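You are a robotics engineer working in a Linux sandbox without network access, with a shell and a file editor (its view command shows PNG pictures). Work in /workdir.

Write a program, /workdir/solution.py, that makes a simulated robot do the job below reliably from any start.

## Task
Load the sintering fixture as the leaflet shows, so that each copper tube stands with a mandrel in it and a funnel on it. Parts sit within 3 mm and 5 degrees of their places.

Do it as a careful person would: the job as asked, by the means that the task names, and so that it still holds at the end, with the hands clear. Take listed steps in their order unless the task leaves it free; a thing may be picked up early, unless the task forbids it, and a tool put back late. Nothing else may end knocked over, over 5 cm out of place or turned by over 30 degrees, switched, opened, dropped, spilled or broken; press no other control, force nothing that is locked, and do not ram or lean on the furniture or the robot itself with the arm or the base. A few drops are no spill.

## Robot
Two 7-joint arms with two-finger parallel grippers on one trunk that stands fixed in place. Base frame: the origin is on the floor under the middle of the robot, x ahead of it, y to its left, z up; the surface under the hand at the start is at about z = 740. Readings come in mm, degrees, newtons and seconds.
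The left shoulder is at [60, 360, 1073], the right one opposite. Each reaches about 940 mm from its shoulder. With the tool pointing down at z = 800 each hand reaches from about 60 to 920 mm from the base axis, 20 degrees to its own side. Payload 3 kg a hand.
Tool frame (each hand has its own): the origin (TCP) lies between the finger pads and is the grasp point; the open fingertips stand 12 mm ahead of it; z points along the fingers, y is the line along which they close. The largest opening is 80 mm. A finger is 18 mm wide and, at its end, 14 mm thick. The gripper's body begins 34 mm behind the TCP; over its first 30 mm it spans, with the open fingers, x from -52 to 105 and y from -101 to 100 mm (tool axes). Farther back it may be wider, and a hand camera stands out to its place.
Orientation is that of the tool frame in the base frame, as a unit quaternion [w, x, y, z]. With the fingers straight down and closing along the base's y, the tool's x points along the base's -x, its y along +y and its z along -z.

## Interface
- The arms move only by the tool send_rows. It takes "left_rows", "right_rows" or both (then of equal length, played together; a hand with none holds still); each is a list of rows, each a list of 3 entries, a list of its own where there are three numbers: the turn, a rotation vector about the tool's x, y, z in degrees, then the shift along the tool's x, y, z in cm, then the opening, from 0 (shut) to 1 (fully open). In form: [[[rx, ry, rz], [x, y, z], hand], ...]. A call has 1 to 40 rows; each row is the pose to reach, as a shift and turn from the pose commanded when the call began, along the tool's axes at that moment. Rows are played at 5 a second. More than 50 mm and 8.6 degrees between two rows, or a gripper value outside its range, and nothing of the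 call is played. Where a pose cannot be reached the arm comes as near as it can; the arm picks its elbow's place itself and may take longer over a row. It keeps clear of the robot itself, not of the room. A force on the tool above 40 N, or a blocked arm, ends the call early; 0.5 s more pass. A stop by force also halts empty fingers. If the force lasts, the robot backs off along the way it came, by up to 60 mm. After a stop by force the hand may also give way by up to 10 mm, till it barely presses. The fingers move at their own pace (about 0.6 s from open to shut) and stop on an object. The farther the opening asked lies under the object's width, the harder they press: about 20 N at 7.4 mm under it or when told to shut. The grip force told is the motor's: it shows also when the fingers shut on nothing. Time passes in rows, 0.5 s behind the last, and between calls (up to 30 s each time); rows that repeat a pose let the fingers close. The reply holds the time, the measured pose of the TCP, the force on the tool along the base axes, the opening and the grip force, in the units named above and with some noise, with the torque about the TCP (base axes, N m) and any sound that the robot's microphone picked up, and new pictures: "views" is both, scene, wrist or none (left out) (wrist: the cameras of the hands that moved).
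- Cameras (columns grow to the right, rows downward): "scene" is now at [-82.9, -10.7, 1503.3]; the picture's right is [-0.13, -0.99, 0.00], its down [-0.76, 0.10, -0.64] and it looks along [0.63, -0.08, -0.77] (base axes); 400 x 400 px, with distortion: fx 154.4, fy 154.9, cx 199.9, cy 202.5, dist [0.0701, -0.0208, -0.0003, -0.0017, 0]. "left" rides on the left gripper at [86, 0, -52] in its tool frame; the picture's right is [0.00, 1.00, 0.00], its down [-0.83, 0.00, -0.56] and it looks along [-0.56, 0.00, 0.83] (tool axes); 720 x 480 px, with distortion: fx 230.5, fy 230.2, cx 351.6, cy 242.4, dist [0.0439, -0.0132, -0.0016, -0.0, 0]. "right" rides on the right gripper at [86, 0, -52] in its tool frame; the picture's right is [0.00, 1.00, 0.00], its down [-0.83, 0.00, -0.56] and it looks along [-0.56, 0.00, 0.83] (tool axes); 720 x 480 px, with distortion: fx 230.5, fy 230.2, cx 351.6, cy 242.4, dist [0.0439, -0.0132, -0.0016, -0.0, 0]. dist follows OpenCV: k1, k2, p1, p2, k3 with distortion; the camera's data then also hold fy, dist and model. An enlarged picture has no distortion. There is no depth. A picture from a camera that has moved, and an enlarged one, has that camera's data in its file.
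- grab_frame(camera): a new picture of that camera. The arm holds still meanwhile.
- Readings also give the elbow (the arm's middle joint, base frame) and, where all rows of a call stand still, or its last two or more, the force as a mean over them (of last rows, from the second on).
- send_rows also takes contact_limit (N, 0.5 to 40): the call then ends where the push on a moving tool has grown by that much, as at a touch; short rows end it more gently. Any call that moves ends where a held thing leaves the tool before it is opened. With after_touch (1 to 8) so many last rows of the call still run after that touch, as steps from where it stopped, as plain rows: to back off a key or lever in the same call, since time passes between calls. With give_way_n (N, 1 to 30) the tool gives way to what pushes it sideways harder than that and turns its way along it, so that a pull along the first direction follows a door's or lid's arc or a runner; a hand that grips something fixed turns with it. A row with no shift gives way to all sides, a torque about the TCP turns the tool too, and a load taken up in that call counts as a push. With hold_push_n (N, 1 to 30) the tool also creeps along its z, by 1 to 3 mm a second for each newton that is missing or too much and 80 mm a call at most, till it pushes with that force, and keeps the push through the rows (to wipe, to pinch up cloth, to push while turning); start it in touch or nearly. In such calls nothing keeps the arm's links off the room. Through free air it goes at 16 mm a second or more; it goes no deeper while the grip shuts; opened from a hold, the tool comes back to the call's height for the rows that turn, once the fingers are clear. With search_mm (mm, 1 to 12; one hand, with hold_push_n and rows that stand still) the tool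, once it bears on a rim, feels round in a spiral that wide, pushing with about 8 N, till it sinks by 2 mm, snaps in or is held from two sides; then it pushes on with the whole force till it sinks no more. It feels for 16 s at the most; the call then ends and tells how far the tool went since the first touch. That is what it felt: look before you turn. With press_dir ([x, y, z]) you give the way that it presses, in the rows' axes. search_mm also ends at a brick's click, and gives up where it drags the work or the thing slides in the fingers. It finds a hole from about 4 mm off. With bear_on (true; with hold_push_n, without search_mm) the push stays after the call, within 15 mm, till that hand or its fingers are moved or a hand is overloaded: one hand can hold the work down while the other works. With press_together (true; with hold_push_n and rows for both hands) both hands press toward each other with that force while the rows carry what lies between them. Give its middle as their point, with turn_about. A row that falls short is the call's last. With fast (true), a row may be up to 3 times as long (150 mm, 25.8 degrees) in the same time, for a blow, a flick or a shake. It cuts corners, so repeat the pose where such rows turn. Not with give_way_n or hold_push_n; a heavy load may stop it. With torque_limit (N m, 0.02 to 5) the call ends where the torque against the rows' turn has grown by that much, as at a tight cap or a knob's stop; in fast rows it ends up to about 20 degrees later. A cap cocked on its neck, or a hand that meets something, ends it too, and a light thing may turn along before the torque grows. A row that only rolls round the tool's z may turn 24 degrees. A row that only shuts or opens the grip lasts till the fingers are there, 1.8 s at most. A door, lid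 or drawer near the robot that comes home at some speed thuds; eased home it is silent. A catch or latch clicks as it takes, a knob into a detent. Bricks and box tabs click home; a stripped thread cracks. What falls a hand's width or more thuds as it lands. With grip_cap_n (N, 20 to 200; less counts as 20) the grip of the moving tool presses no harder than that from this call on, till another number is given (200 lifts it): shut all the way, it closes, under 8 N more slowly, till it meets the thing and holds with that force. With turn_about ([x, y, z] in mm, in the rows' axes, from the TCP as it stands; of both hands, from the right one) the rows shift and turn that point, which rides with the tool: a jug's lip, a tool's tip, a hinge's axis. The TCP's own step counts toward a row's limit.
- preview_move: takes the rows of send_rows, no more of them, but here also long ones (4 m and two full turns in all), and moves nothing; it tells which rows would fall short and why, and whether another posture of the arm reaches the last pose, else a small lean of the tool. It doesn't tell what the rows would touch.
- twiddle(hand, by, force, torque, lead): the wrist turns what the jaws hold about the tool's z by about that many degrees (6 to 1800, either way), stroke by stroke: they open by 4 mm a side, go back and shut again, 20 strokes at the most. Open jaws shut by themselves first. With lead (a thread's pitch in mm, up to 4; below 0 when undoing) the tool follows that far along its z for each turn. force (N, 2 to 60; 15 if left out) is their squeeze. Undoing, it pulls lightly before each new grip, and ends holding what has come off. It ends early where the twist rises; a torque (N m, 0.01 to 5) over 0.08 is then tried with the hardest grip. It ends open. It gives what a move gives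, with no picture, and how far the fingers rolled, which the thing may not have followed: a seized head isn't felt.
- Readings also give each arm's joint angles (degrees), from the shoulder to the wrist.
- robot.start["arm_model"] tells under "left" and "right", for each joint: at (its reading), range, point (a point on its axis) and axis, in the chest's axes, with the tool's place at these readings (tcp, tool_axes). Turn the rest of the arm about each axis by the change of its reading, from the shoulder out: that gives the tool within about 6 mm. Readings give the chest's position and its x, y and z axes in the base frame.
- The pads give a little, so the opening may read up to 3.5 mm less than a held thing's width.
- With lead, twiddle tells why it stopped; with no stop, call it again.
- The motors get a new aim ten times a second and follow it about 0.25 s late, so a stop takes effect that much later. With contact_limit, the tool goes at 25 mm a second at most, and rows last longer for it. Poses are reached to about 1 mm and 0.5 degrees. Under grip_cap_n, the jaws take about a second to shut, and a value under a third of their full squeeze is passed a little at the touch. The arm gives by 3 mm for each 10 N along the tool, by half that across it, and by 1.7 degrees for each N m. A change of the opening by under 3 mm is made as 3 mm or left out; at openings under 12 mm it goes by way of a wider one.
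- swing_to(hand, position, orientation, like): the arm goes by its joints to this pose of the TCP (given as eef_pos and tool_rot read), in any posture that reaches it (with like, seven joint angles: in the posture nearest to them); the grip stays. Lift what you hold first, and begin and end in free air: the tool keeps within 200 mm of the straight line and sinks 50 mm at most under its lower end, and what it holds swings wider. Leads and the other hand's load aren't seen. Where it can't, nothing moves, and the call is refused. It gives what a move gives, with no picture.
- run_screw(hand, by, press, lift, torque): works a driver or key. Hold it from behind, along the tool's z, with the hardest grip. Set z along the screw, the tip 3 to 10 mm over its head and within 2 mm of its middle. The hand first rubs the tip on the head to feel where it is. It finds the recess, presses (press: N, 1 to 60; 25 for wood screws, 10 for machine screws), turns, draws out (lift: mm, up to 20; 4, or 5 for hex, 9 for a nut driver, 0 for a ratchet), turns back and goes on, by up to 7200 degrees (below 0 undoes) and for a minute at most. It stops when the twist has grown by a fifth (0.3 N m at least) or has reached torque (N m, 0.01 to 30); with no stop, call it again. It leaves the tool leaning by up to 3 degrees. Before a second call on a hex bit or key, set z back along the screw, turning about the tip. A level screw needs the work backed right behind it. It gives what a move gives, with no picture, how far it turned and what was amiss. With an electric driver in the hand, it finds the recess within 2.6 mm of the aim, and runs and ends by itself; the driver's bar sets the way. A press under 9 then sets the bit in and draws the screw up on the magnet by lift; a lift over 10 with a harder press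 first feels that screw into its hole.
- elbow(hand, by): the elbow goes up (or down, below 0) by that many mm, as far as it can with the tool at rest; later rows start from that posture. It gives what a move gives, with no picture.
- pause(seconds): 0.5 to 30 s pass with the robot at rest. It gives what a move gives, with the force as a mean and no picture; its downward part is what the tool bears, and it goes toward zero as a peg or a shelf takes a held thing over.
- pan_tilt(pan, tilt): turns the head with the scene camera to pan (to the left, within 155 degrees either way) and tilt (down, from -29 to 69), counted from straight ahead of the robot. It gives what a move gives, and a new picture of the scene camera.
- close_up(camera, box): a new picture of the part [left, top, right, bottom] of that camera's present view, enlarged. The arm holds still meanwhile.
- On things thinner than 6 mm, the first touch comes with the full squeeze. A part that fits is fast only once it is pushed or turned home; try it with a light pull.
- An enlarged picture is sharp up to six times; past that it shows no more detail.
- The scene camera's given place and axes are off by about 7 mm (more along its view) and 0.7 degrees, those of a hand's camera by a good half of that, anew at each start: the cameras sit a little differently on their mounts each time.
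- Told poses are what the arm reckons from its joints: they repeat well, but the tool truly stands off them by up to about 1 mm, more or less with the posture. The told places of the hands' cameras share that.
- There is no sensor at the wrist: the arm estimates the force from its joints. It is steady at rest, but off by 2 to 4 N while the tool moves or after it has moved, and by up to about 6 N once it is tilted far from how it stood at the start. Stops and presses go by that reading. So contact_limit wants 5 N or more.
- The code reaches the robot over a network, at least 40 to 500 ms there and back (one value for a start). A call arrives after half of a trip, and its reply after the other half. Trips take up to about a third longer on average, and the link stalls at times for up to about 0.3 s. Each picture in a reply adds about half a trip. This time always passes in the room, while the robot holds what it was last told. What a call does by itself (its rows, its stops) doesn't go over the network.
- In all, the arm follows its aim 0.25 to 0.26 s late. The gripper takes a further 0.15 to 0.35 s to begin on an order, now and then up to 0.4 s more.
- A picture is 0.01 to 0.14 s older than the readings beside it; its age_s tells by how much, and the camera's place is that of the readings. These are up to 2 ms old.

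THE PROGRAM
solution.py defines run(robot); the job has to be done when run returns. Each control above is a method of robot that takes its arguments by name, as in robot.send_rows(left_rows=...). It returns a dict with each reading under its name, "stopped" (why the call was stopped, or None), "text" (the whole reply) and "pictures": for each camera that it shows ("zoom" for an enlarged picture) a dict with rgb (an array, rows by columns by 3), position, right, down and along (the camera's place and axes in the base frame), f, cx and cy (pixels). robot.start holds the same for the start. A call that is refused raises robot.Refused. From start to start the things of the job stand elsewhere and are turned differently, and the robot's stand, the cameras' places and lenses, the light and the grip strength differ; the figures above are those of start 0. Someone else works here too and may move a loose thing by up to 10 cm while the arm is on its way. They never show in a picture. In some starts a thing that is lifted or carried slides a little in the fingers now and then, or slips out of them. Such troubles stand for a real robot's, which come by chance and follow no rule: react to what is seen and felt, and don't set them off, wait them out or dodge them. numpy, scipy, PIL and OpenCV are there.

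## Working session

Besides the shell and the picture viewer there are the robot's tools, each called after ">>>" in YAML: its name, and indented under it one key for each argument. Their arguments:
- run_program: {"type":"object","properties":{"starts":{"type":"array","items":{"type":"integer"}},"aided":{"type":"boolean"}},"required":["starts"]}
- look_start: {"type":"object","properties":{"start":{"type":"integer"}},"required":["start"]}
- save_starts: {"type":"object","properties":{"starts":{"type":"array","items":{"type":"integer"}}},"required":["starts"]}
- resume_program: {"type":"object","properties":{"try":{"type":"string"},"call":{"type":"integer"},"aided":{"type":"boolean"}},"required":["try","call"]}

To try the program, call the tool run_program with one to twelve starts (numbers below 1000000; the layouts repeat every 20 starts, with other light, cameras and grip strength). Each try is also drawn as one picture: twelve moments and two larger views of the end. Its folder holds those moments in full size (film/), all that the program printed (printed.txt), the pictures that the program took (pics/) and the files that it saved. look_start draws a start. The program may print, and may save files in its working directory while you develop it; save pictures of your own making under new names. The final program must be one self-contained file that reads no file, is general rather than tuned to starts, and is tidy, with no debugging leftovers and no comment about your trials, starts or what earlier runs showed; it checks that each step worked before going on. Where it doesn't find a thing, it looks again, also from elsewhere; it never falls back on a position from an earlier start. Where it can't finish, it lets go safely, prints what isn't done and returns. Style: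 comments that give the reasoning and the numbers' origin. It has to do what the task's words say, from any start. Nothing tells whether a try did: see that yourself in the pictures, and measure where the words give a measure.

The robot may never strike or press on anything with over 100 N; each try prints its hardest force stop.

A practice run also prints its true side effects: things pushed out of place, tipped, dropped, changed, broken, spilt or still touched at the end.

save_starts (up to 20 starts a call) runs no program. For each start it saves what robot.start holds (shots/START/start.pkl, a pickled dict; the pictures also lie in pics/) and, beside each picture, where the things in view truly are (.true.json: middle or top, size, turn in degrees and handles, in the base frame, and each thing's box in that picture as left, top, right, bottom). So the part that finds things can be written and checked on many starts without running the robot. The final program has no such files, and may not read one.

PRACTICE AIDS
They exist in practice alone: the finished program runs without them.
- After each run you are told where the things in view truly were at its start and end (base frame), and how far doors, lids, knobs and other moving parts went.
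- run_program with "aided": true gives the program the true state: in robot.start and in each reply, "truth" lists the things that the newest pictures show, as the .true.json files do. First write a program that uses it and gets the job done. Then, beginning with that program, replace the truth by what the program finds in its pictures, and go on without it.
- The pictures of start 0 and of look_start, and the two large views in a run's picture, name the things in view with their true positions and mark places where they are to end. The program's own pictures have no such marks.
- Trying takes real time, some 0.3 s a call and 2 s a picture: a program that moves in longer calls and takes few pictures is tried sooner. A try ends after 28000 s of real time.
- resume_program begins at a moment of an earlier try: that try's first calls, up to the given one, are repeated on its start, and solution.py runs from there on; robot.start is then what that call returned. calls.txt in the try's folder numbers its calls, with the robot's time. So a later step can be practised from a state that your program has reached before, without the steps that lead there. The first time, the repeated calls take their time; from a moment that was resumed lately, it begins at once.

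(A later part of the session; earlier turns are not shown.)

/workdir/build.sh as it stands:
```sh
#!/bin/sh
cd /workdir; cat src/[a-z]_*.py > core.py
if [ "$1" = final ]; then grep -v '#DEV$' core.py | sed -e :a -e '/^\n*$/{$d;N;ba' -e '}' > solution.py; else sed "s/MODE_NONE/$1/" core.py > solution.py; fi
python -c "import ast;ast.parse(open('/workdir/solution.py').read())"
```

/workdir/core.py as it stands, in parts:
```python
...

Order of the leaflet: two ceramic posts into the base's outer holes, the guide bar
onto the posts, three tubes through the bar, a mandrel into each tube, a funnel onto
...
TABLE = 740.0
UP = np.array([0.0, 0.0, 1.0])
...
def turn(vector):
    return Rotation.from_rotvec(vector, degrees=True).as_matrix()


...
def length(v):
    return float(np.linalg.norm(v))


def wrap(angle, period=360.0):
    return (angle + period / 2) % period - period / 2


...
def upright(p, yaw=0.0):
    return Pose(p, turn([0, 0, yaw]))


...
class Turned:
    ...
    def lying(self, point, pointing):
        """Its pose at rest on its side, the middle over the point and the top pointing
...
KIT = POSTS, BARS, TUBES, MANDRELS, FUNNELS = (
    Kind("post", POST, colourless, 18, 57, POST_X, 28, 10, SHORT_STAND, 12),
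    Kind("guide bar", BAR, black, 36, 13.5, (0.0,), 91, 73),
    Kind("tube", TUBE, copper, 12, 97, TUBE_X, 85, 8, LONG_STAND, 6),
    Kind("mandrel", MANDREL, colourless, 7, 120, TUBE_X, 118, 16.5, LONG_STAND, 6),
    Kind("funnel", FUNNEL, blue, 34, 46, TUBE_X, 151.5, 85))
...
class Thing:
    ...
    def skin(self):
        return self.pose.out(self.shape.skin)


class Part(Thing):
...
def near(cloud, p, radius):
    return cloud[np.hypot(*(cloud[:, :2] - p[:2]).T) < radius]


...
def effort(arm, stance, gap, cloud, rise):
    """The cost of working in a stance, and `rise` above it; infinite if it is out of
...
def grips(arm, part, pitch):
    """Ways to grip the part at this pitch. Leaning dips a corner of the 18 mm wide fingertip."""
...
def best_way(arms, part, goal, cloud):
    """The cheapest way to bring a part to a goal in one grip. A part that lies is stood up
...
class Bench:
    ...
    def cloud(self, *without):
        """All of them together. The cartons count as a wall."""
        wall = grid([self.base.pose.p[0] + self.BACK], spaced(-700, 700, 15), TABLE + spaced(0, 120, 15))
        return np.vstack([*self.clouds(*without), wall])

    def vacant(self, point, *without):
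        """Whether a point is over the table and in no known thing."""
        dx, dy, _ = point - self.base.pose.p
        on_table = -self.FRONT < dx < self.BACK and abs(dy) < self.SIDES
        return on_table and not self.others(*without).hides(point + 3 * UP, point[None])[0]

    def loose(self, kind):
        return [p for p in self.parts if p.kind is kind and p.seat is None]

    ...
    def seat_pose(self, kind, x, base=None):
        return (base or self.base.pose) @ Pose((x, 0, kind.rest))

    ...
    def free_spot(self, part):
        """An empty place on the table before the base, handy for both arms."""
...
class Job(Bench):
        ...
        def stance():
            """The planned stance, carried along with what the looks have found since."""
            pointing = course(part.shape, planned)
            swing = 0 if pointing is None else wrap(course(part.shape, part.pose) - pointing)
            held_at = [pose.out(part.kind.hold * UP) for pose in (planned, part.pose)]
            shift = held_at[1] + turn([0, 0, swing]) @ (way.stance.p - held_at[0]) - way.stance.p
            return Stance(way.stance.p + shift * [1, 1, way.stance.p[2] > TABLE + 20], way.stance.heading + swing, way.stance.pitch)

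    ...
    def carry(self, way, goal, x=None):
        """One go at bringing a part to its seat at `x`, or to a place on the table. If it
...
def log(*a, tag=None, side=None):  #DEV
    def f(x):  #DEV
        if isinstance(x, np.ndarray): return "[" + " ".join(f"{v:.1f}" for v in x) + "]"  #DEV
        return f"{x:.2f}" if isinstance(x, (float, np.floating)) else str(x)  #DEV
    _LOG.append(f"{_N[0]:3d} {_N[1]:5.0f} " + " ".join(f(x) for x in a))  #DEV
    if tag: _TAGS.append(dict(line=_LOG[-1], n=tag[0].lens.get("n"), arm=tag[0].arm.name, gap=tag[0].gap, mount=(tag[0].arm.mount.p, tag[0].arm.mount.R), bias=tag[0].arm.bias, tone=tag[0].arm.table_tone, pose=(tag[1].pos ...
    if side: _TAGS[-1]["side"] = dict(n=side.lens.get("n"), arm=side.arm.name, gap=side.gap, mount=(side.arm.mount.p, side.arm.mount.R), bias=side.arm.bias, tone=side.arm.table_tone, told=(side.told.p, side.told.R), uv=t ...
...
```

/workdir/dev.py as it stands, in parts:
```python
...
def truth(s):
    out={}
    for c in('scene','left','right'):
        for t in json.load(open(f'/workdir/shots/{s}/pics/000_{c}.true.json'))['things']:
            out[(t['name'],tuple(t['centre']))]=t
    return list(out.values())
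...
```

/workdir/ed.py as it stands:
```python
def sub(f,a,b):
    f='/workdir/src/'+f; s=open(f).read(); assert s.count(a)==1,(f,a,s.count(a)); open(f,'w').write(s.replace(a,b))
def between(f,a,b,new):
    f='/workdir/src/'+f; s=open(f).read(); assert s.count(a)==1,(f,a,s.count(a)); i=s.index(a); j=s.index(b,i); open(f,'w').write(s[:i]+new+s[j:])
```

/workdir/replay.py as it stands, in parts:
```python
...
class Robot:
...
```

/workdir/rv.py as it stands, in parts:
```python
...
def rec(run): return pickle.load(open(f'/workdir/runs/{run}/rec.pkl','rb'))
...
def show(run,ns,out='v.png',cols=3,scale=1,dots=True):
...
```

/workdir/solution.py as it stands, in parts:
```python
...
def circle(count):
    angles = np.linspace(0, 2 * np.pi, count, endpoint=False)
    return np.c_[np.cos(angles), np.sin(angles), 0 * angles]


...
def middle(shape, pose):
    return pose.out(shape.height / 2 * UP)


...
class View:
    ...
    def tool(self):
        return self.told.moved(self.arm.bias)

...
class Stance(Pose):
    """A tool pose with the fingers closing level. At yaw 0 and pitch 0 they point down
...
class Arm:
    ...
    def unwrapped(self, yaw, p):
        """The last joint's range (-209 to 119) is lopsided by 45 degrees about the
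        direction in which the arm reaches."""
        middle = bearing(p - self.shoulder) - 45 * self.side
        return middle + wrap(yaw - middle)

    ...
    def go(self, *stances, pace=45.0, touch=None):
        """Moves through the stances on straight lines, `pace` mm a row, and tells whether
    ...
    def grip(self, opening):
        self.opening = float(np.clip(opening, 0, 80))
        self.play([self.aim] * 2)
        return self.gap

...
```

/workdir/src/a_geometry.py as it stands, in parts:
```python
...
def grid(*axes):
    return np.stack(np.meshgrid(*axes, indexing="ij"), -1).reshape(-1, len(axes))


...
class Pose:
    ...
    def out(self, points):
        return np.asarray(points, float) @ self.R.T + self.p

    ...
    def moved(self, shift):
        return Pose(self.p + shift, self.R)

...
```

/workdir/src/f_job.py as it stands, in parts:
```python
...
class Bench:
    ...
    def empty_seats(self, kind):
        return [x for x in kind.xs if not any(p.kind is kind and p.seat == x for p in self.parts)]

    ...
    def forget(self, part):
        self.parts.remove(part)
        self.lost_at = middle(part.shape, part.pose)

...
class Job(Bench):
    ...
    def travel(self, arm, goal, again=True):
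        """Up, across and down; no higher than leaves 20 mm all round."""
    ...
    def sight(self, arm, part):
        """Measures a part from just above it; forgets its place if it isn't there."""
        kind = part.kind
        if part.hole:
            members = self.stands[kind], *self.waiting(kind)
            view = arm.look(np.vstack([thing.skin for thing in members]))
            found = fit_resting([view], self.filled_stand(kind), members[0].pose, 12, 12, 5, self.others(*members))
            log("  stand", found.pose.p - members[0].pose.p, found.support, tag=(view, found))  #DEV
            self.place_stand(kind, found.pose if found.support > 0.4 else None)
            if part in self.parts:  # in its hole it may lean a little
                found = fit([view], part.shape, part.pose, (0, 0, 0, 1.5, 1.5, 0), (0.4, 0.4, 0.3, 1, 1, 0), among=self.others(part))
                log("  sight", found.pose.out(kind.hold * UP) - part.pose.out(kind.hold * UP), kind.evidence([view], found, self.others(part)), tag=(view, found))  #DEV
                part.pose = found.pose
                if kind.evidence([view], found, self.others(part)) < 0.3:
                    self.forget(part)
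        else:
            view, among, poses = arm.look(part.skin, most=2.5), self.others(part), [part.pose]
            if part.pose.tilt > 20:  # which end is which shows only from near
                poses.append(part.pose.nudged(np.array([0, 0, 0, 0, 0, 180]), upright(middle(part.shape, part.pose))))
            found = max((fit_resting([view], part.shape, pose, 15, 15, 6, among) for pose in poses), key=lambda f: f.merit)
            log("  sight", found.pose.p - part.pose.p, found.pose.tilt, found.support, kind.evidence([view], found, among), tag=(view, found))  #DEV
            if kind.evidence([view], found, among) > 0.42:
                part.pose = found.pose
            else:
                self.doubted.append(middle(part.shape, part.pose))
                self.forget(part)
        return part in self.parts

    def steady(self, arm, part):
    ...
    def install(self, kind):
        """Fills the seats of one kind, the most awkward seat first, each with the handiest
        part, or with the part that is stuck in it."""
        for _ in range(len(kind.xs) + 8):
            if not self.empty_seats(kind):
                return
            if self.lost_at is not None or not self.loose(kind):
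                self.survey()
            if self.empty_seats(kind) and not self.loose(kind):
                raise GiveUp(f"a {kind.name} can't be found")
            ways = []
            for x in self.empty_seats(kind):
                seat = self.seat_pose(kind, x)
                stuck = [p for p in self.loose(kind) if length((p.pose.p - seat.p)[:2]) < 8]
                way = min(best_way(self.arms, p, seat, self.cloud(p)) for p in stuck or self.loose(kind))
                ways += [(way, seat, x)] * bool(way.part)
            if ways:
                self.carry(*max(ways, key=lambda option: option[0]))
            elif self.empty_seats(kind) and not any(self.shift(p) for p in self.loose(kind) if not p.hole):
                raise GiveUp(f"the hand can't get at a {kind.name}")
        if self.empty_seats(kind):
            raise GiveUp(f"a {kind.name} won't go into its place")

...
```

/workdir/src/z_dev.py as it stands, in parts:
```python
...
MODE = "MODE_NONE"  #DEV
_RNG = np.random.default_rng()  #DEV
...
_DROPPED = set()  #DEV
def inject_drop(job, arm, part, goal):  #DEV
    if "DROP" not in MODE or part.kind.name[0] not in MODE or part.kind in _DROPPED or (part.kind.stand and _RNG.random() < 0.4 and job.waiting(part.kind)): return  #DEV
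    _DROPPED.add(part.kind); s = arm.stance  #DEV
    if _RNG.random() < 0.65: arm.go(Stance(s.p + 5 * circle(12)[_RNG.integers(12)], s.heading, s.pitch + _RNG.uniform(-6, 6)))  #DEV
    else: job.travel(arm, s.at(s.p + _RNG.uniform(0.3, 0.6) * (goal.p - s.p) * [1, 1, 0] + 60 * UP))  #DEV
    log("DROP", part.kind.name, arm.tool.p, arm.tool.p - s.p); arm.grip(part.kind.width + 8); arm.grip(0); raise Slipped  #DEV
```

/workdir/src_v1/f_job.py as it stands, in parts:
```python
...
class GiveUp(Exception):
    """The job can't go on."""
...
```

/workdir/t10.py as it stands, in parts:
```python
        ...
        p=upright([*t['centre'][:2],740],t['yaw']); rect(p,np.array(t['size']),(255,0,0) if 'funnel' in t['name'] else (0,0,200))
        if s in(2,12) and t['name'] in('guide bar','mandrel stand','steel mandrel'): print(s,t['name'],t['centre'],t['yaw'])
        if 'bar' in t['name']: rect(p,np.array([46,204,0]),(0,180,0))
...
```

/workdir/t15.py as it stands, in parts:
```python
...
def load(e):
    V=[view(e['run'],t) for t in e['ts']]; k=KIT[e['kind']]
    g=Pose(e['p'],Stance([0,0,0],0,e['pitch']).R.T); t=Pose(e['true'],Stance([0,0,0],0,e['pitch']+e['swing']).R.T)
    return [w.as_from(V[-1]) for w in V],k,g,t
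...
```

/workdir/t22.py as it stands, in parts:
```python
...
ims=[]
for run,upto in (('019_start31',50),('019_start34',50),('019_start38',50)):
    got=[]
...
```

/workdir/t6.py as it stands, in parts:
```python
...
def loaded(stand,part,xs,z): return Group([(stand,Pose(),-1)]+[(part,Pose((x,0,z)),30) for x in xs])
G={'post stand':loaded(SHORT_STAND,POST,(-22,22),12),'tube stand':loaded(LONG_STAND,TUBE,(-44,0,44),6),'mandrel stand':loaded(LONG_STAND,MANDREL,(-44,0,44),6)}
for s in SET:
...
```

```bash
cd /workdir && cat > lay.py <<'EOF'
"""A Job filled from a layout's truth."""
import json,glob,replay,core
from core import *
BC={0:(610,-50),1:(710,50),2:(660,-150),3:(660,-50),4:(660,0),5:(710,-100),6:(660,-50),7:(710,50),8:(610,-100),9:(710,-50),10:(560,50),11:(660,0),12:(710,0),13:(710,-50),14:(610,-50),15:(760,-50),16:(660,50),17:(710,0),18:(710,-50),19:(710,0)}
def job(n):
    j=Job(replay.Robot('019_start31',0)); T={}
    for f in glob.glob(f'/workdir/shots/{n}/pics/*.true.json'):
        for t in json.load(open(f))['things']: T[t['name'],*t['centre']]=t
    j.base.pose=upright([*BC[n],TABLE],90); S={'post stand':POSTS,'tube stand':TUBES,'mandrel stand':MANDRELS}
    for t in T.values():
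        P=upright([*t['centre'][:2],TABLE],t['yaw'])
        if t['name'] in S: k=S[t['name']]; j.stands[k].pose=P; j.parts+=[Part(k,P@h,h) for h in k.holes]
        if t['name']=='guide bar': j.parts.append(Part(BARS,P))
        if 'funnel' in t['name']: j.parts.append(Part(FUNNELS,P))
        if 'leaflet' in t['name']:
            y=-90+wrap(t['yaw']+90,90); j.leaflet.pose=upright(P.p-turn([0,0,y])[:,1]*70,y)
    return j
def stage(j,kind):
    for k in KIT[:KIT.index(kind)]:
        j.parts=[p for p in j.parts if p.kind is not k]+[Part(k,j.seat_pose(k,x),seat=x) for x in k.xs]
    return j
EOF
cat > t26.py <<'EOF'
import lay,sys,time
from core import *
rng=np.random.default_rng(0); kind=KIT[int(sys.argv[1])]; res=[]; t=time.time()
for n in range(20):
    j=lay.stage(lay.job(n),kind); homes=[p.pose.p for p in j.loose(kind) if length(p.pose.p-j.base.pose.p)>150]
    j.parts=[p for p in j.parts if p not in j.loose(kind)]+[Part(kind,j.seat_pose(kind,x),seat=x) for x in kind.xs[:-1]]; cloud=j.cloud(); m=len(res)
    while homes and len(res)<m+4:
        p=homes[rng.integers(len(homes))]+np.r_[rng.normal(0,35 if kind is FUNNELS else 100,2),0]; p[2]=TABLE; pose=kind.shape.lying(p,rng.uniform(-180,180)); part=Part(kind,pose)
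        gap=np.linalg.norm(part.skin[:,None]-near(cloud,p,200),axis=-1).min(initial=199)
        if not j.vacant(p+5*UP) or gap<3 or not j.vacant(part.skin[0]+5*UP) or not j.vacant(part.skin[-1]+5*UP): continue
        w=best_way(j.arms,part,j.seat_pose(kind,kind.xs[-1]),cloud); c2=c3=0
        if not w.part:
            w2,g=j.shifting(part); c2=w2.cost
            c3=best_way(j.arms,Part(kind,g),j.seat_pose(kind,kind.xs[-1]),cloud).cost
        res.append((w.cost,c2,c3,w.stance.pitch if w.part else 0,gap,n))
r=np.array(res); d=np.isfinite(r[:,0]); sh=~d&np.isfinite(r[:,1])
print(kind.name,len(r),round(time.time()-t),'direct',d.sum(),np.round(np.percentile(r[d,0],[10,50,90]),1),np.unique(r[d,3],return_counts=True),'shift',sh.sum(),np.round(np.percentile(r[sh,2],[10,50,90],method='nearest'),1),'then none',r[sh&np.isinf(r[:,2]),5],'none',np.round(r[~d&~sh,4]),r[~d&~sh,5])
EOF
python - <<'EOF'
from ed import *
between('f_job.py','''    def shift(self, part, limit=np.inf):''','''    def clear_the_way''','''    def shifting(self, part):
        """The cheapest (way, goal) that brings a part to a free spot. One that lies is turned
        sideways, where the hand can lean over it."""
        spot = self.free_spot(part)
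        goals = [spot] if part.pose.tilt < 20 else [part.shape.lying(spot.p, pointing) for pointing in (90, -90)]
        return min(((best_way(self.arms, part, g, self.cloud(part)), g) for g in goals), key=lambda option: option[0])

    def shift(self, part, limit=np.inf):
        """Moves a part that is hard to get at, if that costs less than the limit."""
        way, goal = self.shifting(part)
        log("shift", part.kind.name, way.cost, limit, goal.p)  #DEV
        if way.cost < limit:
            self.carry(way, goal)
        return way.cost < limit

''')
EOF
sh build.sh; (python t26.py 4; python t26.py 0) & (python t26.py 2;  python t26.py 3); wait
```

```text
funnel 80 40 direct 24 [ 4.2  5.4 12.4] (array([-48., -36., -24.]), array([ 4, 14,  6])) shift 52 [3.9 6.4 inf] then none [ 2.  3.  4.  4.  5.  5.  6.  9. 10. 12. 12. 12. 13. 13. 13. 14. 14. 14.
 16. 16. 17.] none [15. 12.  4. 34.] [ 4.  9. 18. 19.]
tube 76 83 direct 20 [5.6 6.  9.6] (array([-36., -24.]), array([10, 10])) shift 43 [5.3 6.1 inf] then none [ 2.  2.  2.  4.  8.  9.  9. 10. 11. 12. 12. 12. 17. 19. 19.] none [ 9.  4. 31.  8.  3. 47. 11. 26. 58. 38. 18. 43. 17.] [ 1.  1.  3.  6.  8. 11. 11. 14. 15. 16. 18. 19. 19.]
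post 76 64 direct 19 [ 5.9  6.4 12.6] (array([-48., -36.]), array([17,  2])) shift 42 [ 6.5 13.2  inf] then none [ 2.  2.  4.  4.  4.  4.  9.  9.  9. 11. 13. 13. 14. 15. 15. 15. 16. 16.
 17.] none [ 9. 46. 19. 30. 36. 12. 20. 17.  6. 11. 43. 11. 12.  6. 24.] [ 0.  2.  3.  5.  5.  5.  6.  9. 13. 13. 14. 14. 17. 17. 17.]
mandrel 80 112 direct 13 [ 5.7  8.8 10. ] (array([-48., -36., -24.]), array([5, 3, 5])) shift 62 [4.9 inf inf] then none [ 0.  2.  2.  2.  2.  3.  4.  5.  5.  5.  6.  6.  6.  6.  8.  8.  8.  8.
  9. 10. 10. 10. 11. 11. 13. 13. 14. 16. 16. 17. 17. 18. 18. 18. 18.] none [ 3. 20. 12.  8. 18.] [ 3.  4. 14. 15. 17.]
```

```bash
cd /workdir && python - <<'EOF'
from ed import *
between('f_job.py','''    def free_spot(self, part):''','''    # The limits below''','''    def free_spots(self, part, step):
        """Empty places on the table before the base; first the roomiest that is handy for both arms."""
        cloud = self.cloud(part)[::3, :2]
        shifts = grid(np.arange(45 - self.FRONT, -90, step), np.arange(-440, 440, step), [0])
        spots = [self.base.pose.moved(shift) for shift in shifts if self.base.pose.p[0] + shift[0] > 400]
        outline = grid([-1, -0.5, 0, 0.5, 1], [0], [0]) * (100 if part.kind is BARS else part.shape.height / 3)
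        spaces = [np.linalg.norm(spot.out(outline)[:, None, :2] - cloud, axis=-1).min() for spot in spots]
        merits = [min(space, 115) - 0.08 * length(spot.p - [520, 0.4 * part.pose.p[1], TABLE]) for spot, space in zip(spots, spaces)]
        return [spots[k] for k in np.argsort(merits)[::-1] if spaces[k] >= min(70, max(spaces))]

''')
between('f_job.py','''    def shifting(self, part):''','''    def shift(self''','''    def shifting(self, part):
        """The cheapest (way, goal) that brings a part to a free spot. One that lies is laid
        where, and pointing so, that a hand can lean over it and then stand it in its seat."""
        kind, cloud = part.kind, self.cloud(part)
        if part.pose.tilt < 20:
            goal = self.free_spots(part, 20)[0]
            return best_way(self.arms, part, goal, cloud), goal
        laid = [Part(kind, part.shape.lying(spot.p, pointing)) for spot in self.free_spots(part, 55) for pointing in range(0, 360, 45)]
        options = []
        for arm in self.arms:
            ways = [next(grips(arm, there, -42)) for there in laid]
            ways.sort(key=lambda w: effort(arm, w.stance, w.opening, near(cloud, w.stance.p, 330), kind.rise))
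            for there in (way.part for way in ways[:4]):
                way = best_way(self.arms, part, there.pose, cloud)
                onward = min(best_way([arm], there, self.seat_pose(kind, x), cloud).cost for x in self.empty_seats(kind))
                options.append((way.cost + onward, way, there.pose))
        return min(options, key=lambda option: option[0])[1:]

''')
EOF
sh build.sh; sed -i 's/len(res)<m+4/len(res)<m+2/' t26.py; (python t26.py 4; python t26.py 0) & (python t26.py 2;  python t26.py 3); wait
```

```text
funnel 40 74 direct 14 [ 4.6  8.  12.7] (array([-48., -36., -24.]), array([3, 6, 5])) shift 22 [3.9 3.9 4. ] then none [] none [12. 66. 25.  7.] [ 6.  7. 17. 18.]
tube 38 169 direct 8 [5.8 6.  8.9] (array([-36., -24.]), array([6, 2])) shift 22 [5.3 5.6 6.1] then none [] none [21. 11.  4. 23. 44. 49. 24.  6.] [ 1.  2.  4.  8.  9. 11. 12. 12.]
post 38 114 direct 9 [ 5.6  7.9 14.2] (array([-48.]), array([9])) shift 22 [ 6.2  8.5 11.9] then none [2.] none [14. 23. 24. 30. 20. 28. 30.] [ 3.  4.  5.  8. 11. 15. 16.]
mandrel 40 225 direct 3 [6.  6.6 9.8] (array([-36., -24.]), array([1, 2])) shift 33 [4.9 5.  7.9] then none [10. 10.] none [21. 82. 18.  7.] [ 6. 11. 17. 17.]
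```

```bash
cd /workdir && python - <<'EOF'
from ed import *
s=open('src/z_dev.py').read(); i=s.index('    _DROPPED.add(part.kind)')
s=s[:i]+'''    _DROPPED.add(part.kind); s = arm.stance; cloud = job.cloud()  #DEV
    if not part.kind.stand: arm.go(Stance(s.p + 10 * UP, s.heading + _RNG.uniform(-10, 10), s.pitch + _RNG.choice([-1, 1]) * (28 if part.kind is FUNNELS else 8)))  #DEV
    elif "EDGE" in MODE: arm.go(Stance(s.p + 6 * circle(12)[_RNG.integers(12)], s.heading, s.pitch + _RNG.uniform(-6, 6)))  #DEV
    else:  #DEV
        for _ in range(300):  #DEV
            p = s.p + np.r_[_RNG.normal(0, 120, 2), 0]; p[2] = TABLE + part.kind.hold * 0.85 + 12  #DEV
            t = Stance(p, arm.unwrapped(_RNG.uniform(-180, 180), p), _RNG.choice([-32, 32])); c = middle(part.shape, t @ part.grip)  #DEV
            if effort(arm, t, 50, cloud, 100) < 4 and job.vacant(c - [80, 0, 0]) and not len(near(cloud, c, 75)): break  #DEV
        job.travel(arm, t)  #DEV
    log("DROP", part.kind.name, arm.tool.p, arm.tool.p - s.p); arm.grip(part.kind.width + 12); raise Slipped  #DEV
'''
open('src/z_dev.py','w').write(s)
sub('f_job.py','''            elif self.empty_seats(kind) and not any(self.shift(p) for p in self.loose(kind) if not p.hole):
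                raise GiveUp(f"the hand can't get at a {kind.name}")
''','''            elif not any(self.shift(p) for p in self.loose(kind) if not p.hole):
                # What no hand can get at may have been misread, so it is searched for afresh.
                for part in self.loose(kind):
                    self.doubt(part)
''')
sub('f_job.py','''            else:
                self.doubted.append(middle(part.shape, part.pose))
                self.forget(part)
''','''            else:
                self.doubt(part)
''')
sub('f_job.py','''    def free_spots(self''','''    def doubt(self, part):
        self.forget(part)
        self.doubted.append(self.lost_at)

    def free_spots(self''')
EOF
sh build.sh DROPptmf; grep -n "def install" -A 32 solution.py | head -40
```

```text
1660:    def install(self, kind):
1661-        """Fills the seats of one kind, the most awkward seat first, each with the handiest
1662-        part, or with the part that is stuck in it."""
1663-        for _ in range(len(kind.xs) + 8):
1664-            if not self.empty_seats(kind):
1665-                return
1666-            if self.lost_at is not None or not self.loose(kind):
1667-                self.survey()
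1668-            if self.empty_seats(kind) and not self.loose(kind):
1669-                raise GiveUp(f"a {kind.name} can't be found")
1670-            ways = []
1671-            for x in self.empty_seats(kind):
1672-                seat = self.seat_pose(kind, x)
1673-                stuck = [p for p in self.loose(kind) if length((p.pose.p - seat.p)[:2]) < 8]
1674-                way = min(best_way(self.arms, p, seat, self.cloud(p)) for p in stuck or self.loose(kind))
1675-                ways += [(way, seat, x)] * bool(way.part)
1676-            if ways:
1677-                self.carry(*max(ways, key=lambda option: option[0]))
1678-            elif not any(self.shift(p) for p in self.loose(kind) if not p.hole):
1679-                # What no hand can get at may have been misread, so it is searched for afresh.
1680-                for part in self.loose(kind):
1681-                    self.doubt(part)
1682-        if self.empty_seats(kind):
1683-            raise GiveUp(f"a {kind.name} won't go into its place")
1684-
1685-    def inspect(self):
1686-        """A last look at the funnels. They ride on everything else, so they would show it
1687-        if anything had been knocked since it was checked."""
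1688-        funnels = [part for part in self.seated() if part.kind is FUNNELS]
1689-        self.busy.opening = 80
1690-        view = self.look_over(self.base.pose.p - [110, 0, 0], self.HIGH + 20, 0, np.vstack([part.skin for part in funnels]))
1691-        for part in funnels:
1692-            log("  last", FUNNELS.stands_at([view], part.pose, self.others(part)))  #DEV
```

>>> run_program:
  starts: [31,34,36,38]

```text
start 31: the program ran to its end; ended at 419 s after 193 calls; force stops 0; side effects: none; picture: runs/020_start31/film.png
truly, at the start (base frame, mm): ceramic post middle [590.0, 266.0, 792.0], turned -116.0 degrees; ceramic post middle [571.0, 227.0, 792.0], turned -116.0 degrees; guide bar middle [492.0, 77.0, 746.0], turned 93.0 degrees; swaged tube middle [721.0, 287.0, 801.0], turned -87.0 degrees; swaged tube middle [724.0, 243.0, 801.0], turned -87.0 degrees; swaged tube middle [726.0, 199.0, 801.0], turned -87.0 degrees; steel mandrel middle [667.0, -175.0, 813.0], turned -60.0 degrees; steel mandrel middle [688.0, -213.0, 813.0], turned -60.0 degrees; steel mandrel middle [710.0, -251.0, 813.0], turned -60.0 degrees; powder funnel middle [492.0, -128.0, 765.0], turned -81.0 degrees; powder funnel middle [582.0, -274.0, 765.0], turned -177.0 degrees; powder funnel middle [568.0, -145.0, 765.0], turned 119.0 degrees; post stand middle [580.0, 247.0, 755.0], turned -116.0 degrees; mandrel stand middle [688.0, -213.0, 755.0], turned -60.0 degrees; tube stand middle [724.0, 243.0, 755.0], turned -87.0 degrees
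truly, at the end (base frame, mm): ceramic post middle [604.0, 386.0, 749.0], turned 5.0 degrees; ceramic post middle [660.0, -95.0, 791.0], turned -56.0 degrees; guide bar middle [492.0, 77.0, 746.0], turned 93.0 degrees; swaged tube middle [721.0, 287.0, 801.0], turned -87.0 degrees; swaged tube middle [724.0, 243.0, 801.0], turned -87.0 degrees; swaged tube middle [726.0, 199.0, 801.0], turned -87.0 degrees; steel mandrel middle [667.0, -175.0, 813.0], turned -60.0 degrees; steel mandrel middle [688.0, -213.0, 813.0], turned -60.0 degrees; steel mandrel middle [710.0, -251.0, 813.0], turned -60.0 degrees; powder funnel middle [492.0, -128.0, 765.0], turned -81.0 degrees; powder funnel middle [582.0, -274.0, 765.0], turned -177.0 degrees; powder funnel middle [568.0, -145.0, 765.0], turned 119.0 degrees
Not finished: a post can't be found. Not put in: 1 x post, 1 x guide bar, 3 x tube, 3 x mandrel, 3 x funnel.

start 34: the program ran to its end; ended at 403 s after 206 calls; force stops 0; side effects: none; picture: runs/020_start34/film.png
truly, at the start (base frame, mm): ceramic post middle [484.0, 186.0, 792.0], turned -124.0 degrees; ceramic post middle [459.0, 149.0, 792.0], turned -124.0 degrees; guide bar middle [469.0, -48.0, 746.0], turned 130.0 degrees; swaged tube middle [600.0, 225.0, 801.0], turned -81.0 degrees; swaged tube middle [607.0, 182.0, 801.0], turned -81.0 degrees; swaged tube middle [613.0, 138.0, 801.0], turned -81.0 degrees; steel mandrel middle [693.0, -148.0, 813.0], turned -102.0 degrees; steel mandrel middle [684.0, -191.0, 813.0], turned -102.0 degrees; steel mandrel middle [675.0, -234.0, 813.0], turned -102.0 degrees; powder funnel middle [584.0, -336.0, 765.0], turned -97.0 degrees; powder funnel middle [491.0, -376.0, 765.0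], turned 13.0 degrees; powder funnel middle [498.0, -445.0, 765.0], turned -64.0 degrees; tube stand middle [607.0, 182.0, 755.0], turned -81.0 degrees; mandrel stand middle [684.0, -191.0, 755.0], turned -102.0 degrees; post stand middle [471.0, 168.0, 755.0], turned -124.0 degrees; sintering leaflet middle [857.0, -99.0, 873.0], turned -94.0 degrees
truly, at the end (base frame, mm): ceramic post middle [610.0, 45.0, 791.0], turned 146.0 degrees; ceramic post middle [598.0, -108.0, 777.0], turned -172.0 degrees; guide bar middle [613.0, -53.0, 786.0], turned 108.0 degrees; swaged tube middle [600.0, 225.0, 801.0], turned -81.0 degrees; swaged tube middle [607.0, 182.0, 801.0], turned -81.0 degrees; swaged tube middle [613.0, 138.0, 801.0], turned -81.0 degrees; steel mandrel middle [693.0, -148.0, 813.0], turned -102.0 degrees; steel mandrel middle [684.0, -191.0, 813.0], turned -102.0 degrees; steel mandrel middle [675.0, -234.0, 813.0], turned -102.0 degrees; powder funnel middle [584.0, -336.0, 765.0], turned -97.0 degrees; powder funnel middle [491.0, -376.0, 765.0], turned 13.0 degrees; powder funnel middle [498.0, -445.0, 765.0], turned -64.0 degrees
Not finished: a guide bar can't be found. Not put in: 1 x guide bar, 3 x tube, 3 x mandrel, 3 x funnel.

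start 36: the program ran to its end; ended at 404 s after 203 calls; force stops 0; side effects: none; picture: runs/020_start36/film.png
truly, at the start (base frame, mm): ceramic post middle [540.0, 385.0, 792.0], turned -72.0 degrees; ceramic post middle [554.0, 344.0, 792.0], turned -72.0 degrees; guide bar middle [507.0, 159.0, 746.0], turned -141.0 degrees; swaged tube middle [734.0, 350.0, 801.0], turned -115.0 degrees; swaged tube middle [716.0, 310.0, 801.0], turned -115.0 degrees; swaged tube middle [697.0, 270.0, 801.0], turned -115.0 degrees; steel mandrel middle [594.0, -102.0, 813.0], turned -59.0 degrees; steel mandrel middle [617.0, -140.0, 813.0], turned -59.0 degrees; steel mandrel middle [640.0, -177.0, 813.0], turned -59.0 degrees; powder funnel middle [733.0, -17.0, 765.0], turned 0.0 degrees; powder funnel middle [504.0, -354.0, 765.0], turned 39.0 degrees; powder funnel middle [772.0, -161.0, 765.0], turned 129.0 degrees; post stand middle [547.0, 365.0, 755.0], turned -72.0 degrees; tube stand middle [716.0, 310.0, 755.0], turned -115.0 degrees
truly, at the end (base frame, mm): ceramic post middle [660.0, -45.0, 791.0], turned 153.0 degrees; ceramic post middle [540.0, 641.0, 749.0], turned -125.0 degrees; guide bar middle [507.0, 159.0, 746.0], turned -141.0 degrees; swaged tube middle [734.0, 350.0, 801.0], turned -115.0 degrees; swaged tube middle [716.0, 310.0, 801.0], turned -115.0 degrees; swaged tube middle [697.0, 270.0, 801.0], turned -115.0 degrees; steel mandrel middle [594.0, -102.0, 813.0], turned -59.0 degrees; steel mandrel middle [617.0, -140.0, 813.0], turned -59.0 degrees; steel mandrel middle [640.0, -177.0, 813.0], turned -59.0 degrees; powder funnel middle [761.0, 16.0, 765.0], turned -35.0 degrees; powder funnel middle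 [504.0, -354.0, 765.0], turned 39.0 degrees; powder funnel middle [772.0, -161.0, 765.0], turned 129.0 degrees; post stand middle [547.0, 365.0, 755.0], turned -72.0 degrees
Not finished: a post can't be found. Not put in: 1 x post, 1 x guide bar, 3 x tube, 3 x mandrel, 3 x funnel.

start 38: the program ran to its end; ended at 634 s after 314 calls; force stops 0; side effects: none; picture: runs/020_start38/film.png
truly, at the start (base frame, mm): ceramic post middle [635.0, 301.0, 792.0], turned -93.0 degrees; ceramic post middle [633.0, 258.0, 792.0], turned -93.0 degrees; guide bar middle [542.0, 117.0, 746.0], turned -37.0 degrees; swaged tube middle [748.0, 296.0, 801.0], turned -75.0 degrees; swaged tube middle [760.0, 253.0, 801.0], turned -75.0 degrees; swaged tube middle [771.0, 211.0, 801.0], turned -75.0 degrees; steel mandrel middle [631.0, -246.0, 813.0], turned -75.0 degrees; steel mandrel middle [643.0, -289.0, 813.0], turned -75.0 degrees; steel mandrel middle [654.0, -331.0, 813.0], turned -75.0 degrees; powder funnel middle [624.0, -175.0, 765.0], turned 28.0 degrees; powder funnel middle [600.0, -94.0, 765.0], turned 69.0 degrees; powder funnel middle [532.0, -126.0, 765.0], turned -156.0 degrees; post stand middle [634.0, 280.0, 755.0], turned -93.0 degrees; mandrel stand middle [643.0, -289.0, 755.0], turned -75.0 degrees; tube stand middle [760.0, 253.0, 755.0], turned -75.0 degrees
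truly, at the end (base frame, mm): ceramic post middle [710.0, -145.0, 791.0], turned -18.0 degrees; ceramic post middle [710.0, 45.0, 791.0], turned -169.0 degrees; guide bar middle [710.0, -50.0, 819.0], turned -90.0 degrees; swaged tube middle [710.0, -98.0, 803.0], turned -30.0 degrees; swaged tube middle [710.0, -2.0, 803.0], turned 78.0 degrees; swaged tube middle [710.0, -50.0, 803.0], turned -120.0 degrees; steel mandrel middle [742.0, -281.0, 744.0], turned 36.0 degrees; steel mandrel middle [710.0, -51.0, 823.0], turned -30.0 degrees; steel mandrel middle [711.0, -2.0, 823.0], turned -93.0 degrees; powder funnel middle [624.0, -175.0, 765.0], turned 28.0 degrees; powder funnel middle [600.0, -94.0, 765.0], turned 69.0 degrees; powder funnel middle [532.0, -126.0, 765.0], turned -156.0 degrees
Not finished: a mandrel won't go into its place. Not put in: 1 x mandrel, 3 x funnel.
```

```bash
cd /workdir && for s in 31 34 36 38; do echo == $s; awk '/DROP/{p=1} p' runs/020_start$s/log.txt | grep -v "stand?\|loose?\|still?\| seat \|  stand \|tube top\|swing\|^.\{10\}stand" | awk '{$2=""; print}' | cut -c1-110 | head -$([ $s = 38 ] && echo 0 || echo 36); done
```

```text
== 31
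61  DROP post [605.1 375.8 799.9] [14.3 109.3 -54.9]
62  SLIPPED [605.0 375.8 799.9] [15.0 110.6 -8.8] 29.60 []
70  found post [604.0 385.5 749.7] 90.26 0.58
70  pick post left 1.83 [570.6 226.2 809.5] -150.00 12.00 32
74  sight [0.2 0.2 0.3] 0.74
77  steady [0.2 -0.0 -0.0] 0.15 0.75
78  grip 17.60 [12.0 -0.0 55.7] [-0.5 0.4 0.2]
79  STOP left [571.6 226.5 854.9] stopped in row 5 (left hand): the held thing left the tool; the commanded po
79  SLIPPED [571.6 226.5 854.9] [1.0 0.4 45.4] 0.00 []
87  pick post left 1.83 [570.2 225.8 809.6] -150.00 12.00 32
91  sight [0.2 0.1 0.3] 0.75
94  steady [-0.1 0.5 -0.3] 0.16 0.75
95  grip 17.60 [12.0 -0.0 56.5] [-0.6 2.2 0.4]
96  put -95.00 0.83 -90.00 12.14
101  hand [0.8 -0.2 -0.1] 0.68 [0.8 -0.2 -0.2] 0.68 [69.9 67.3 63.7]
103  down 0.39 [0.7 0.3 0.4] [1.9 -2.8 -1.1]
106  check [0.3 1.0 1.1] 0.27 0.81 0.81
106  shift post inf inf [404.9 384.1 749.0]
112  found post [604.4 385.6 749.1] 90.26 0.46
112  shift post 3.24 inf [404.9 384.1 749.0]
112  pick post left 3.24 [604.6 383.6 755.8] -85.26 -24.00 32
118  sight [-0.1 0.8 0.1] 89.70 0.74 0.74
121  steady [-0.0 0.1 0.4] 89.69 0.70
122  grip 16.70 [35.8 -0.0 23.1] [-0.2 1.0 -0.1]
123  put None inf -0.00 -24.31
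123  put None inf -0.00 -24.31
123  put None inf -0.00 -24.31
123  put None inf -0.00 -24.31
126  down -0.20 [0.6 0.3 -0.2] [-0.9 0.5 1.5]
128  shift post inf inf [404.9 384.1 749.0]
== 34
56  DROP post [446.4 400.4 801.0] [-36.9 214.0 -53.3]
57  SLIPPED [446.5 400.3 800.9] [-36.1 213.7 -8.0] 29.70 []
70  found post [438.4 390.6 748.9] 89.70 0.65
70  pick post right 0.96 [458.8 149.8 809.5] 45.00 0.00 32
79  sight [-0.1 -0.1 0.2] 0.77
82  steady [-0.2 0.1 0.0] 0.17 0.81
83  grip 17.70 [-1.0 -0.0 56.9] [0.1 -0.8 0.8]
84  put -95.00 0.79 0.00 -0.37
89  hand [0.1 -0.0 -0.1] 0.72 [0.1 -0.0 -0.1] 0.72 [70.5 71.6 80.1]
91  down 0.53 [0.2 -0.1 0.5] [-0.5 -2.6 2.1]
94  check [-0.6 -0.1 1.4] 0.37 0.77 0.77
94  pick post right 10.77 [427.6 378.1 756.2] 229.21 -36.00 32
98  sight [0.4 0.4 0.5] 89.70 0.84 0.84
101  steady [-0.2 0.0 0.1] 89.67 0.84
102  grip 16.80 [41.5 -0.0 38.8] [-0.9 -0.3 1.5]
103  put 95.00 4.66 135.00 53.77
108  hand [0.5 -0.6 -0.1] 0.62 [0.6 -0.6 -0.1] 0.62 [66.2 59.5 56.6]
110  down 0.71 [0.0 -0.2 0.7] [-1.1 0.6 3.0]
113  check [-0.1 -0.6 0.6] 0.82 0.75 0.75
113  pick guide bar left 1.29 [468.2 -47.7 754.8] -49.67 -12.00 50
122  sight [0.1 0.3 0.7] 0.00 0.82 0.82
125  steady [-0.2 -0.0 0.3] 0.00 0.82
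126  grip 35.70 [-2.7 -0.0 14.4] [0.2 1.5 1.5]
127  put 0.00 0.77 -89.94 -11.82
132  hand [0.0 -0.0 -0.1] 0.71 [0.0 -0.0 -0.1] 0.71 [72.2 75.2 64.8]
134  down 0.08 [0.2 -0.2 0.1] [0.4 0.6 1.0]
137  check [3.2 0.7 0.7] 0.85 0.30 0.30
139  check [0.7 -1.5 12.3] 0.25 0.20 0.20
141  check [1.7 -1.3 -4.1] 0.37 0.17 0.17
== 36
56  DROP funnel [732.3 -18.5 841.3] [-0.4 -0.6 9.7]
57  SLIPPED [732.4 -18.5 841.4] [-2.1 -0.5 55.4] 46.20 []
65  found funnel [763.4 15.2 764.8] 0.00 0.59
65  pick post left 1.85 [553.4 341.7 808.9] -30.00 -12.00 32
74  sight [-0.1 0.0 0.3] 0.70
77  steady [-0.1 -0.1 -0.1] 0.12 0.74
78  grip 17.90 [-12.3 0.0 55.9] [-0.8 -0.5 -1.1]
80  DROP post [530.4 645.3 800.8] [-23.5 302.1 -54.1]
81  SLIPPED [530.6 645.1 800.3] [-22.7 303.4 -8.6] 30.00 []
89  found post [539.7 639.2 749.6] 89.63 0.64
89  pick post left 1.70 [540.4 384.8 809.0] 0.00 -12.00 32
93  sight [-0.1 -0.0 0.3] 0.77
96  steady [-0.1 -0.2 0.5] 0.10 0.74
97  grip 17.90 [-11.8 -0.0 55.9] [-2.8 -0.2 -0.4]
98  put -95.00 1.13 -105.00 -12.07
103  hand [-0.2 -0.5 0.1] 0.66 [-0.2 -0.5 0.2] 0.66 [67.0 64.7 65.1]
105  down 15.31 [0.6 -0.5 15.3] [0.1 0.9 -2.3]
106  put -95.00 1.00 -135.00 -12.16
111  hand [-0.4 0.1 0.4] 0.66 [-0.4 0.1 0.5] 0.66 [67.5 67.3 55.2]
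113  down 1.43 [-0.1 0.0 1.4] [-0.9 -0.2 -2.2]
116  check [1.0 0.7 3.1] 0.33 0.74 0.74
118  check [0.2 0.2 0.3] 0.32 0.63 0.63
118  shift post inf inf [417.0 297.7 749.0]
124  found post [539.9 639.1 749.4] 89.32 0.49
124  shift post 2.83 inf [445.6 -156.5 749.0]
124  pick post left 2.83 [550.1 631.8 754.8] -35.40 -12.00 32
128  sight [-0.9 0.9 1.2] 89.35 0.65 0.65
131  steady [-0.2 0.4 -0.1] 89.23 0.61
132  grip 17.10 [-28.7 -0.0 -1.2] [0.4 0.2 -1.2]
133  put None inf -270.00 168.61
133  put None inf -270.00 168.61
133  put None inf -270.00 168.61
133  put None inf -270.00 168.61
136  down 0.30 [0.6 0.6 0.3] [-0.1 -1.1 -1.7]
138  shift post inf inf [405.1 379.0 749.0]
== 38
```

```bash
cd /workdir && python rv.py 020_start34 c 126 137; python -c "
import rv
rv.show('020_start34',[113,129,131,132,137,139],cols=3,scale=0.85,dots=False)"
```

```text
126 left 2 [0. 0. 0.] None [469.7, -48.0, 754.0] [0.2, 1.5, 1.5] 35.7 [28.2, 41.9, 17.2, 108.5, -18.6, 44.4, 7.7] 
127 left 5 [ 0.9 -0.  -4.4] None [469.6, -47.6, 798.8] [2.1, 1.9, -2.3] 35.7 [27.0, 36.3, 18.8, 110.2, -16.6, 48.2, 6.6] 
128 left 11 [ -3.    5.7 -10.9] None [546.8, -50.6, 899.5] [1.0, 1.0, -0.8] 35.7 [22.0, 33.2, 23.4, 98.9, -24.3, 60.9, -33.1] 
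130 left 5 [-0.5 -0.   2.4] None [546.6, -49.7, 875.1] [0.9, -0.5, -1.5] 35.7 [22.5, 35.3, 22.6, 99.4, -25.4, 58.5, -32.2] 
133 left 4 [-0.5  6.5  2.2] None [610.6, -49.8, 851.9] [1.4, 2.4, -1.7] 35.7 [23.0, 45.3, 20.0, 85.4, -26.6, 61.6, -36.6] 
134 left 14 [-0.7  0.   3.1] 7.0 [611.0, -50.3, 827.0] [0.4, 0.6, 1.0] 35.7 [23.6, 47.8, 19.3, 84.8, -27.3, 59.7, -36.0] stopped in row 13 (left hand): the force on the tool changed by as much as was asked; the commanded pose now lies on the row's line, as far along as the tool go
135 left 2 [0. 0. 0.] None [611.0, -50.3, 827.1] [1.4, 1.1, 1.4] 49.8 [23.6, 47.7, 19.3, 84.9, -27.3, 59.6, -36.0] 
136 left 3 [ 0.8  0.  -3.6] None [611.0, -50.4, 863.6] [1.8, 1.5, -0.7] 49.8 [23.0, 44.3, 20.2, 85.2, -26.1, 62.6, -36.9] 
```

View /workdir/v.png

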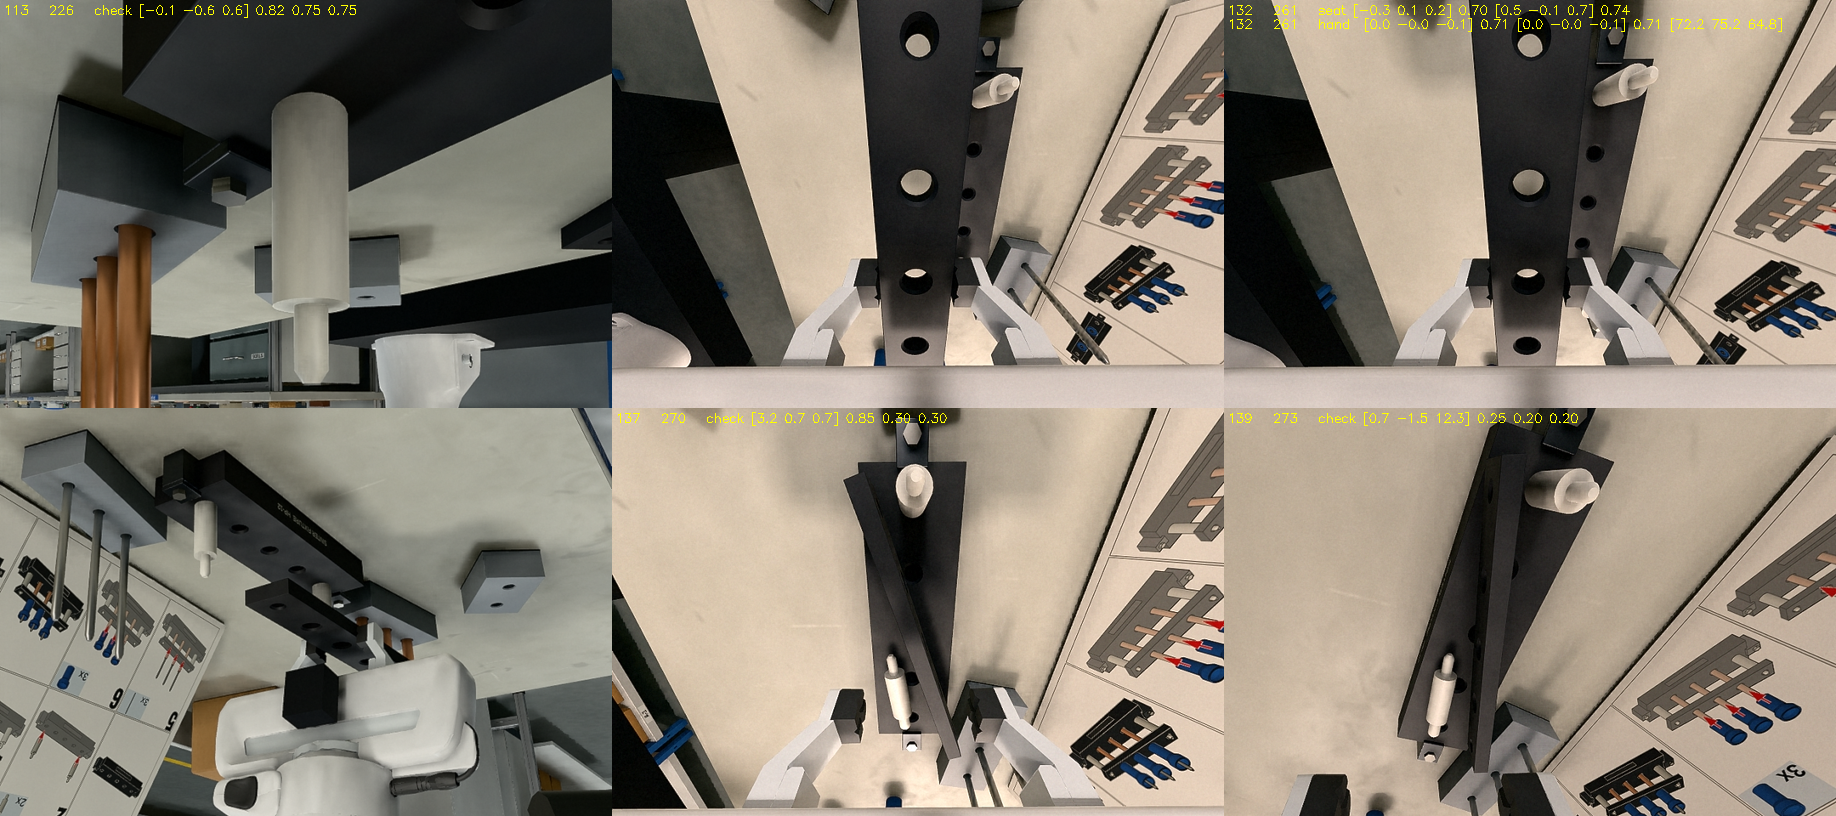

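```bash
cd /workdir && sed -n '130,138p' runs/020_start34/calls.txt | cut -c1-150; python - <<'EOF'
import rv
C=rv.rec('020_start34')[1]
for n in (132,133,134): print(n,C[n-1][0],C[n-1][1] if n!=134 else (C[n-1][1]['left_rows'][0],C[n-1][1]['left_rows'][-1]))
print(C[133][2]['text'])
EOF
cat > solution.py <<'EOF'
def run(robot):
    r=robot.close_up(camera="right",box=BOX)
    r=robot.grab_frame(camera="left")
EOF
python - <<'EOF'
import rv
C=rv.rec('020_start34')[1]
s=open('/workdir/solution.py').read().replace('BOX',str(C[131][1]['box'])); open('/workdir/solution.py','w').write(s)
EOF
```

```text
130 260.8 s send_rows
131 261.0 s close_up
132 261.3 s close_up
133 263.8 s send_rows
134 267.1 s send_rows
135 268.4 s send_rows
136 269.7 s send_rows
137 269.9 s close_up
138 272.6 s send_rows
132 close_up {'camera': 'right', 'box': [285, 193, 465, 313]}
133 send_rows {'left_rows': [[[0.00038981662169774306, -0.033747617356819894, -0.028386089934144907], [0.005923294050196195, 3.229293591381174, -0.01700774649181852], 0.0], [[0.0007616820529095141, -0.0674923907379241, -0.05677953499965516], [0.011846588100390774, 6.4585871827623365, -0.03401549298362576], 0.0], [[0.0007616820529095141, -0.0674923907379241, -0.05677953499965516], [-0.45882282328988017, 6.459022364860575, 2.2173108085102458], 0.0], [[0.0007616820529095141, -0.0674923907379241, -0.05677953499965516], [-0.45882282328988017, 6.459022364860575, 2.2173108085102458], 0.0]]}
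134 send_rows ([[0.00018622703694242554, 0.0006190828726822487, -0.0004293397799140821], [-0.05045958600931022, 0.0003480728866610393, 0.24089619326377254], 0.0], [[0.0024209514802514824, 0.008048077344869077, -0.005581417138882869], [-0.6559746181210186, 0.00452494752666173, 3.1316505124289877], 0.0])
clock: 267.1
left_eef_pos: [611.0, -50.3, 827.0]
left_tool_rot: [-0.072, 0.702, 0.705, 0.072]
left_wrist_force: [0.4, 0.6, 1.0]
left_ft_torque: [-0.06, 0.23, 0.17]
left_finger_gap: 35.7
left_finger_force: 36.9
left_joint angles: [23.6, 47.8, 19.3, 84.8, -27.3, 59.7, -36.0]
left_elbow: [311.9, 221.1, 1228.1]
right_eef_pos: [340.6, -499.9, 1090.0]
right_tool_rot: [0.229, -0.446, 0.857, 0.121]
right_wrist_force: [-0.8, -0.8, 1.3]
right_ft_torque: [-0.05, -0.05, -0.04]
right_finger_gap: 79.5
right_finger_force: 0.0
right_joint angles: [20.6, -74.8, -54.3, 157.0, -26.7, 71.4, -57.3]
right_elbow: [-190.0, -526.2, 1201.9]
left joints allow a turn about the tool's z of: [180.0, -190.0]
chest position: [-0.1, -0.0, 1073.0]
chest axes: [[1.0, 0.0, 0.0], [0.0, 1.0, 0.0], [0.0, 0.0, 1.0]]
head pan, tilt: [-9.9, 56.9]
stopped in row 13 (left hand): the force on the tool changed by as much as was asked; the commanded pose now lies on the row's line, as far along as the tool got
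```

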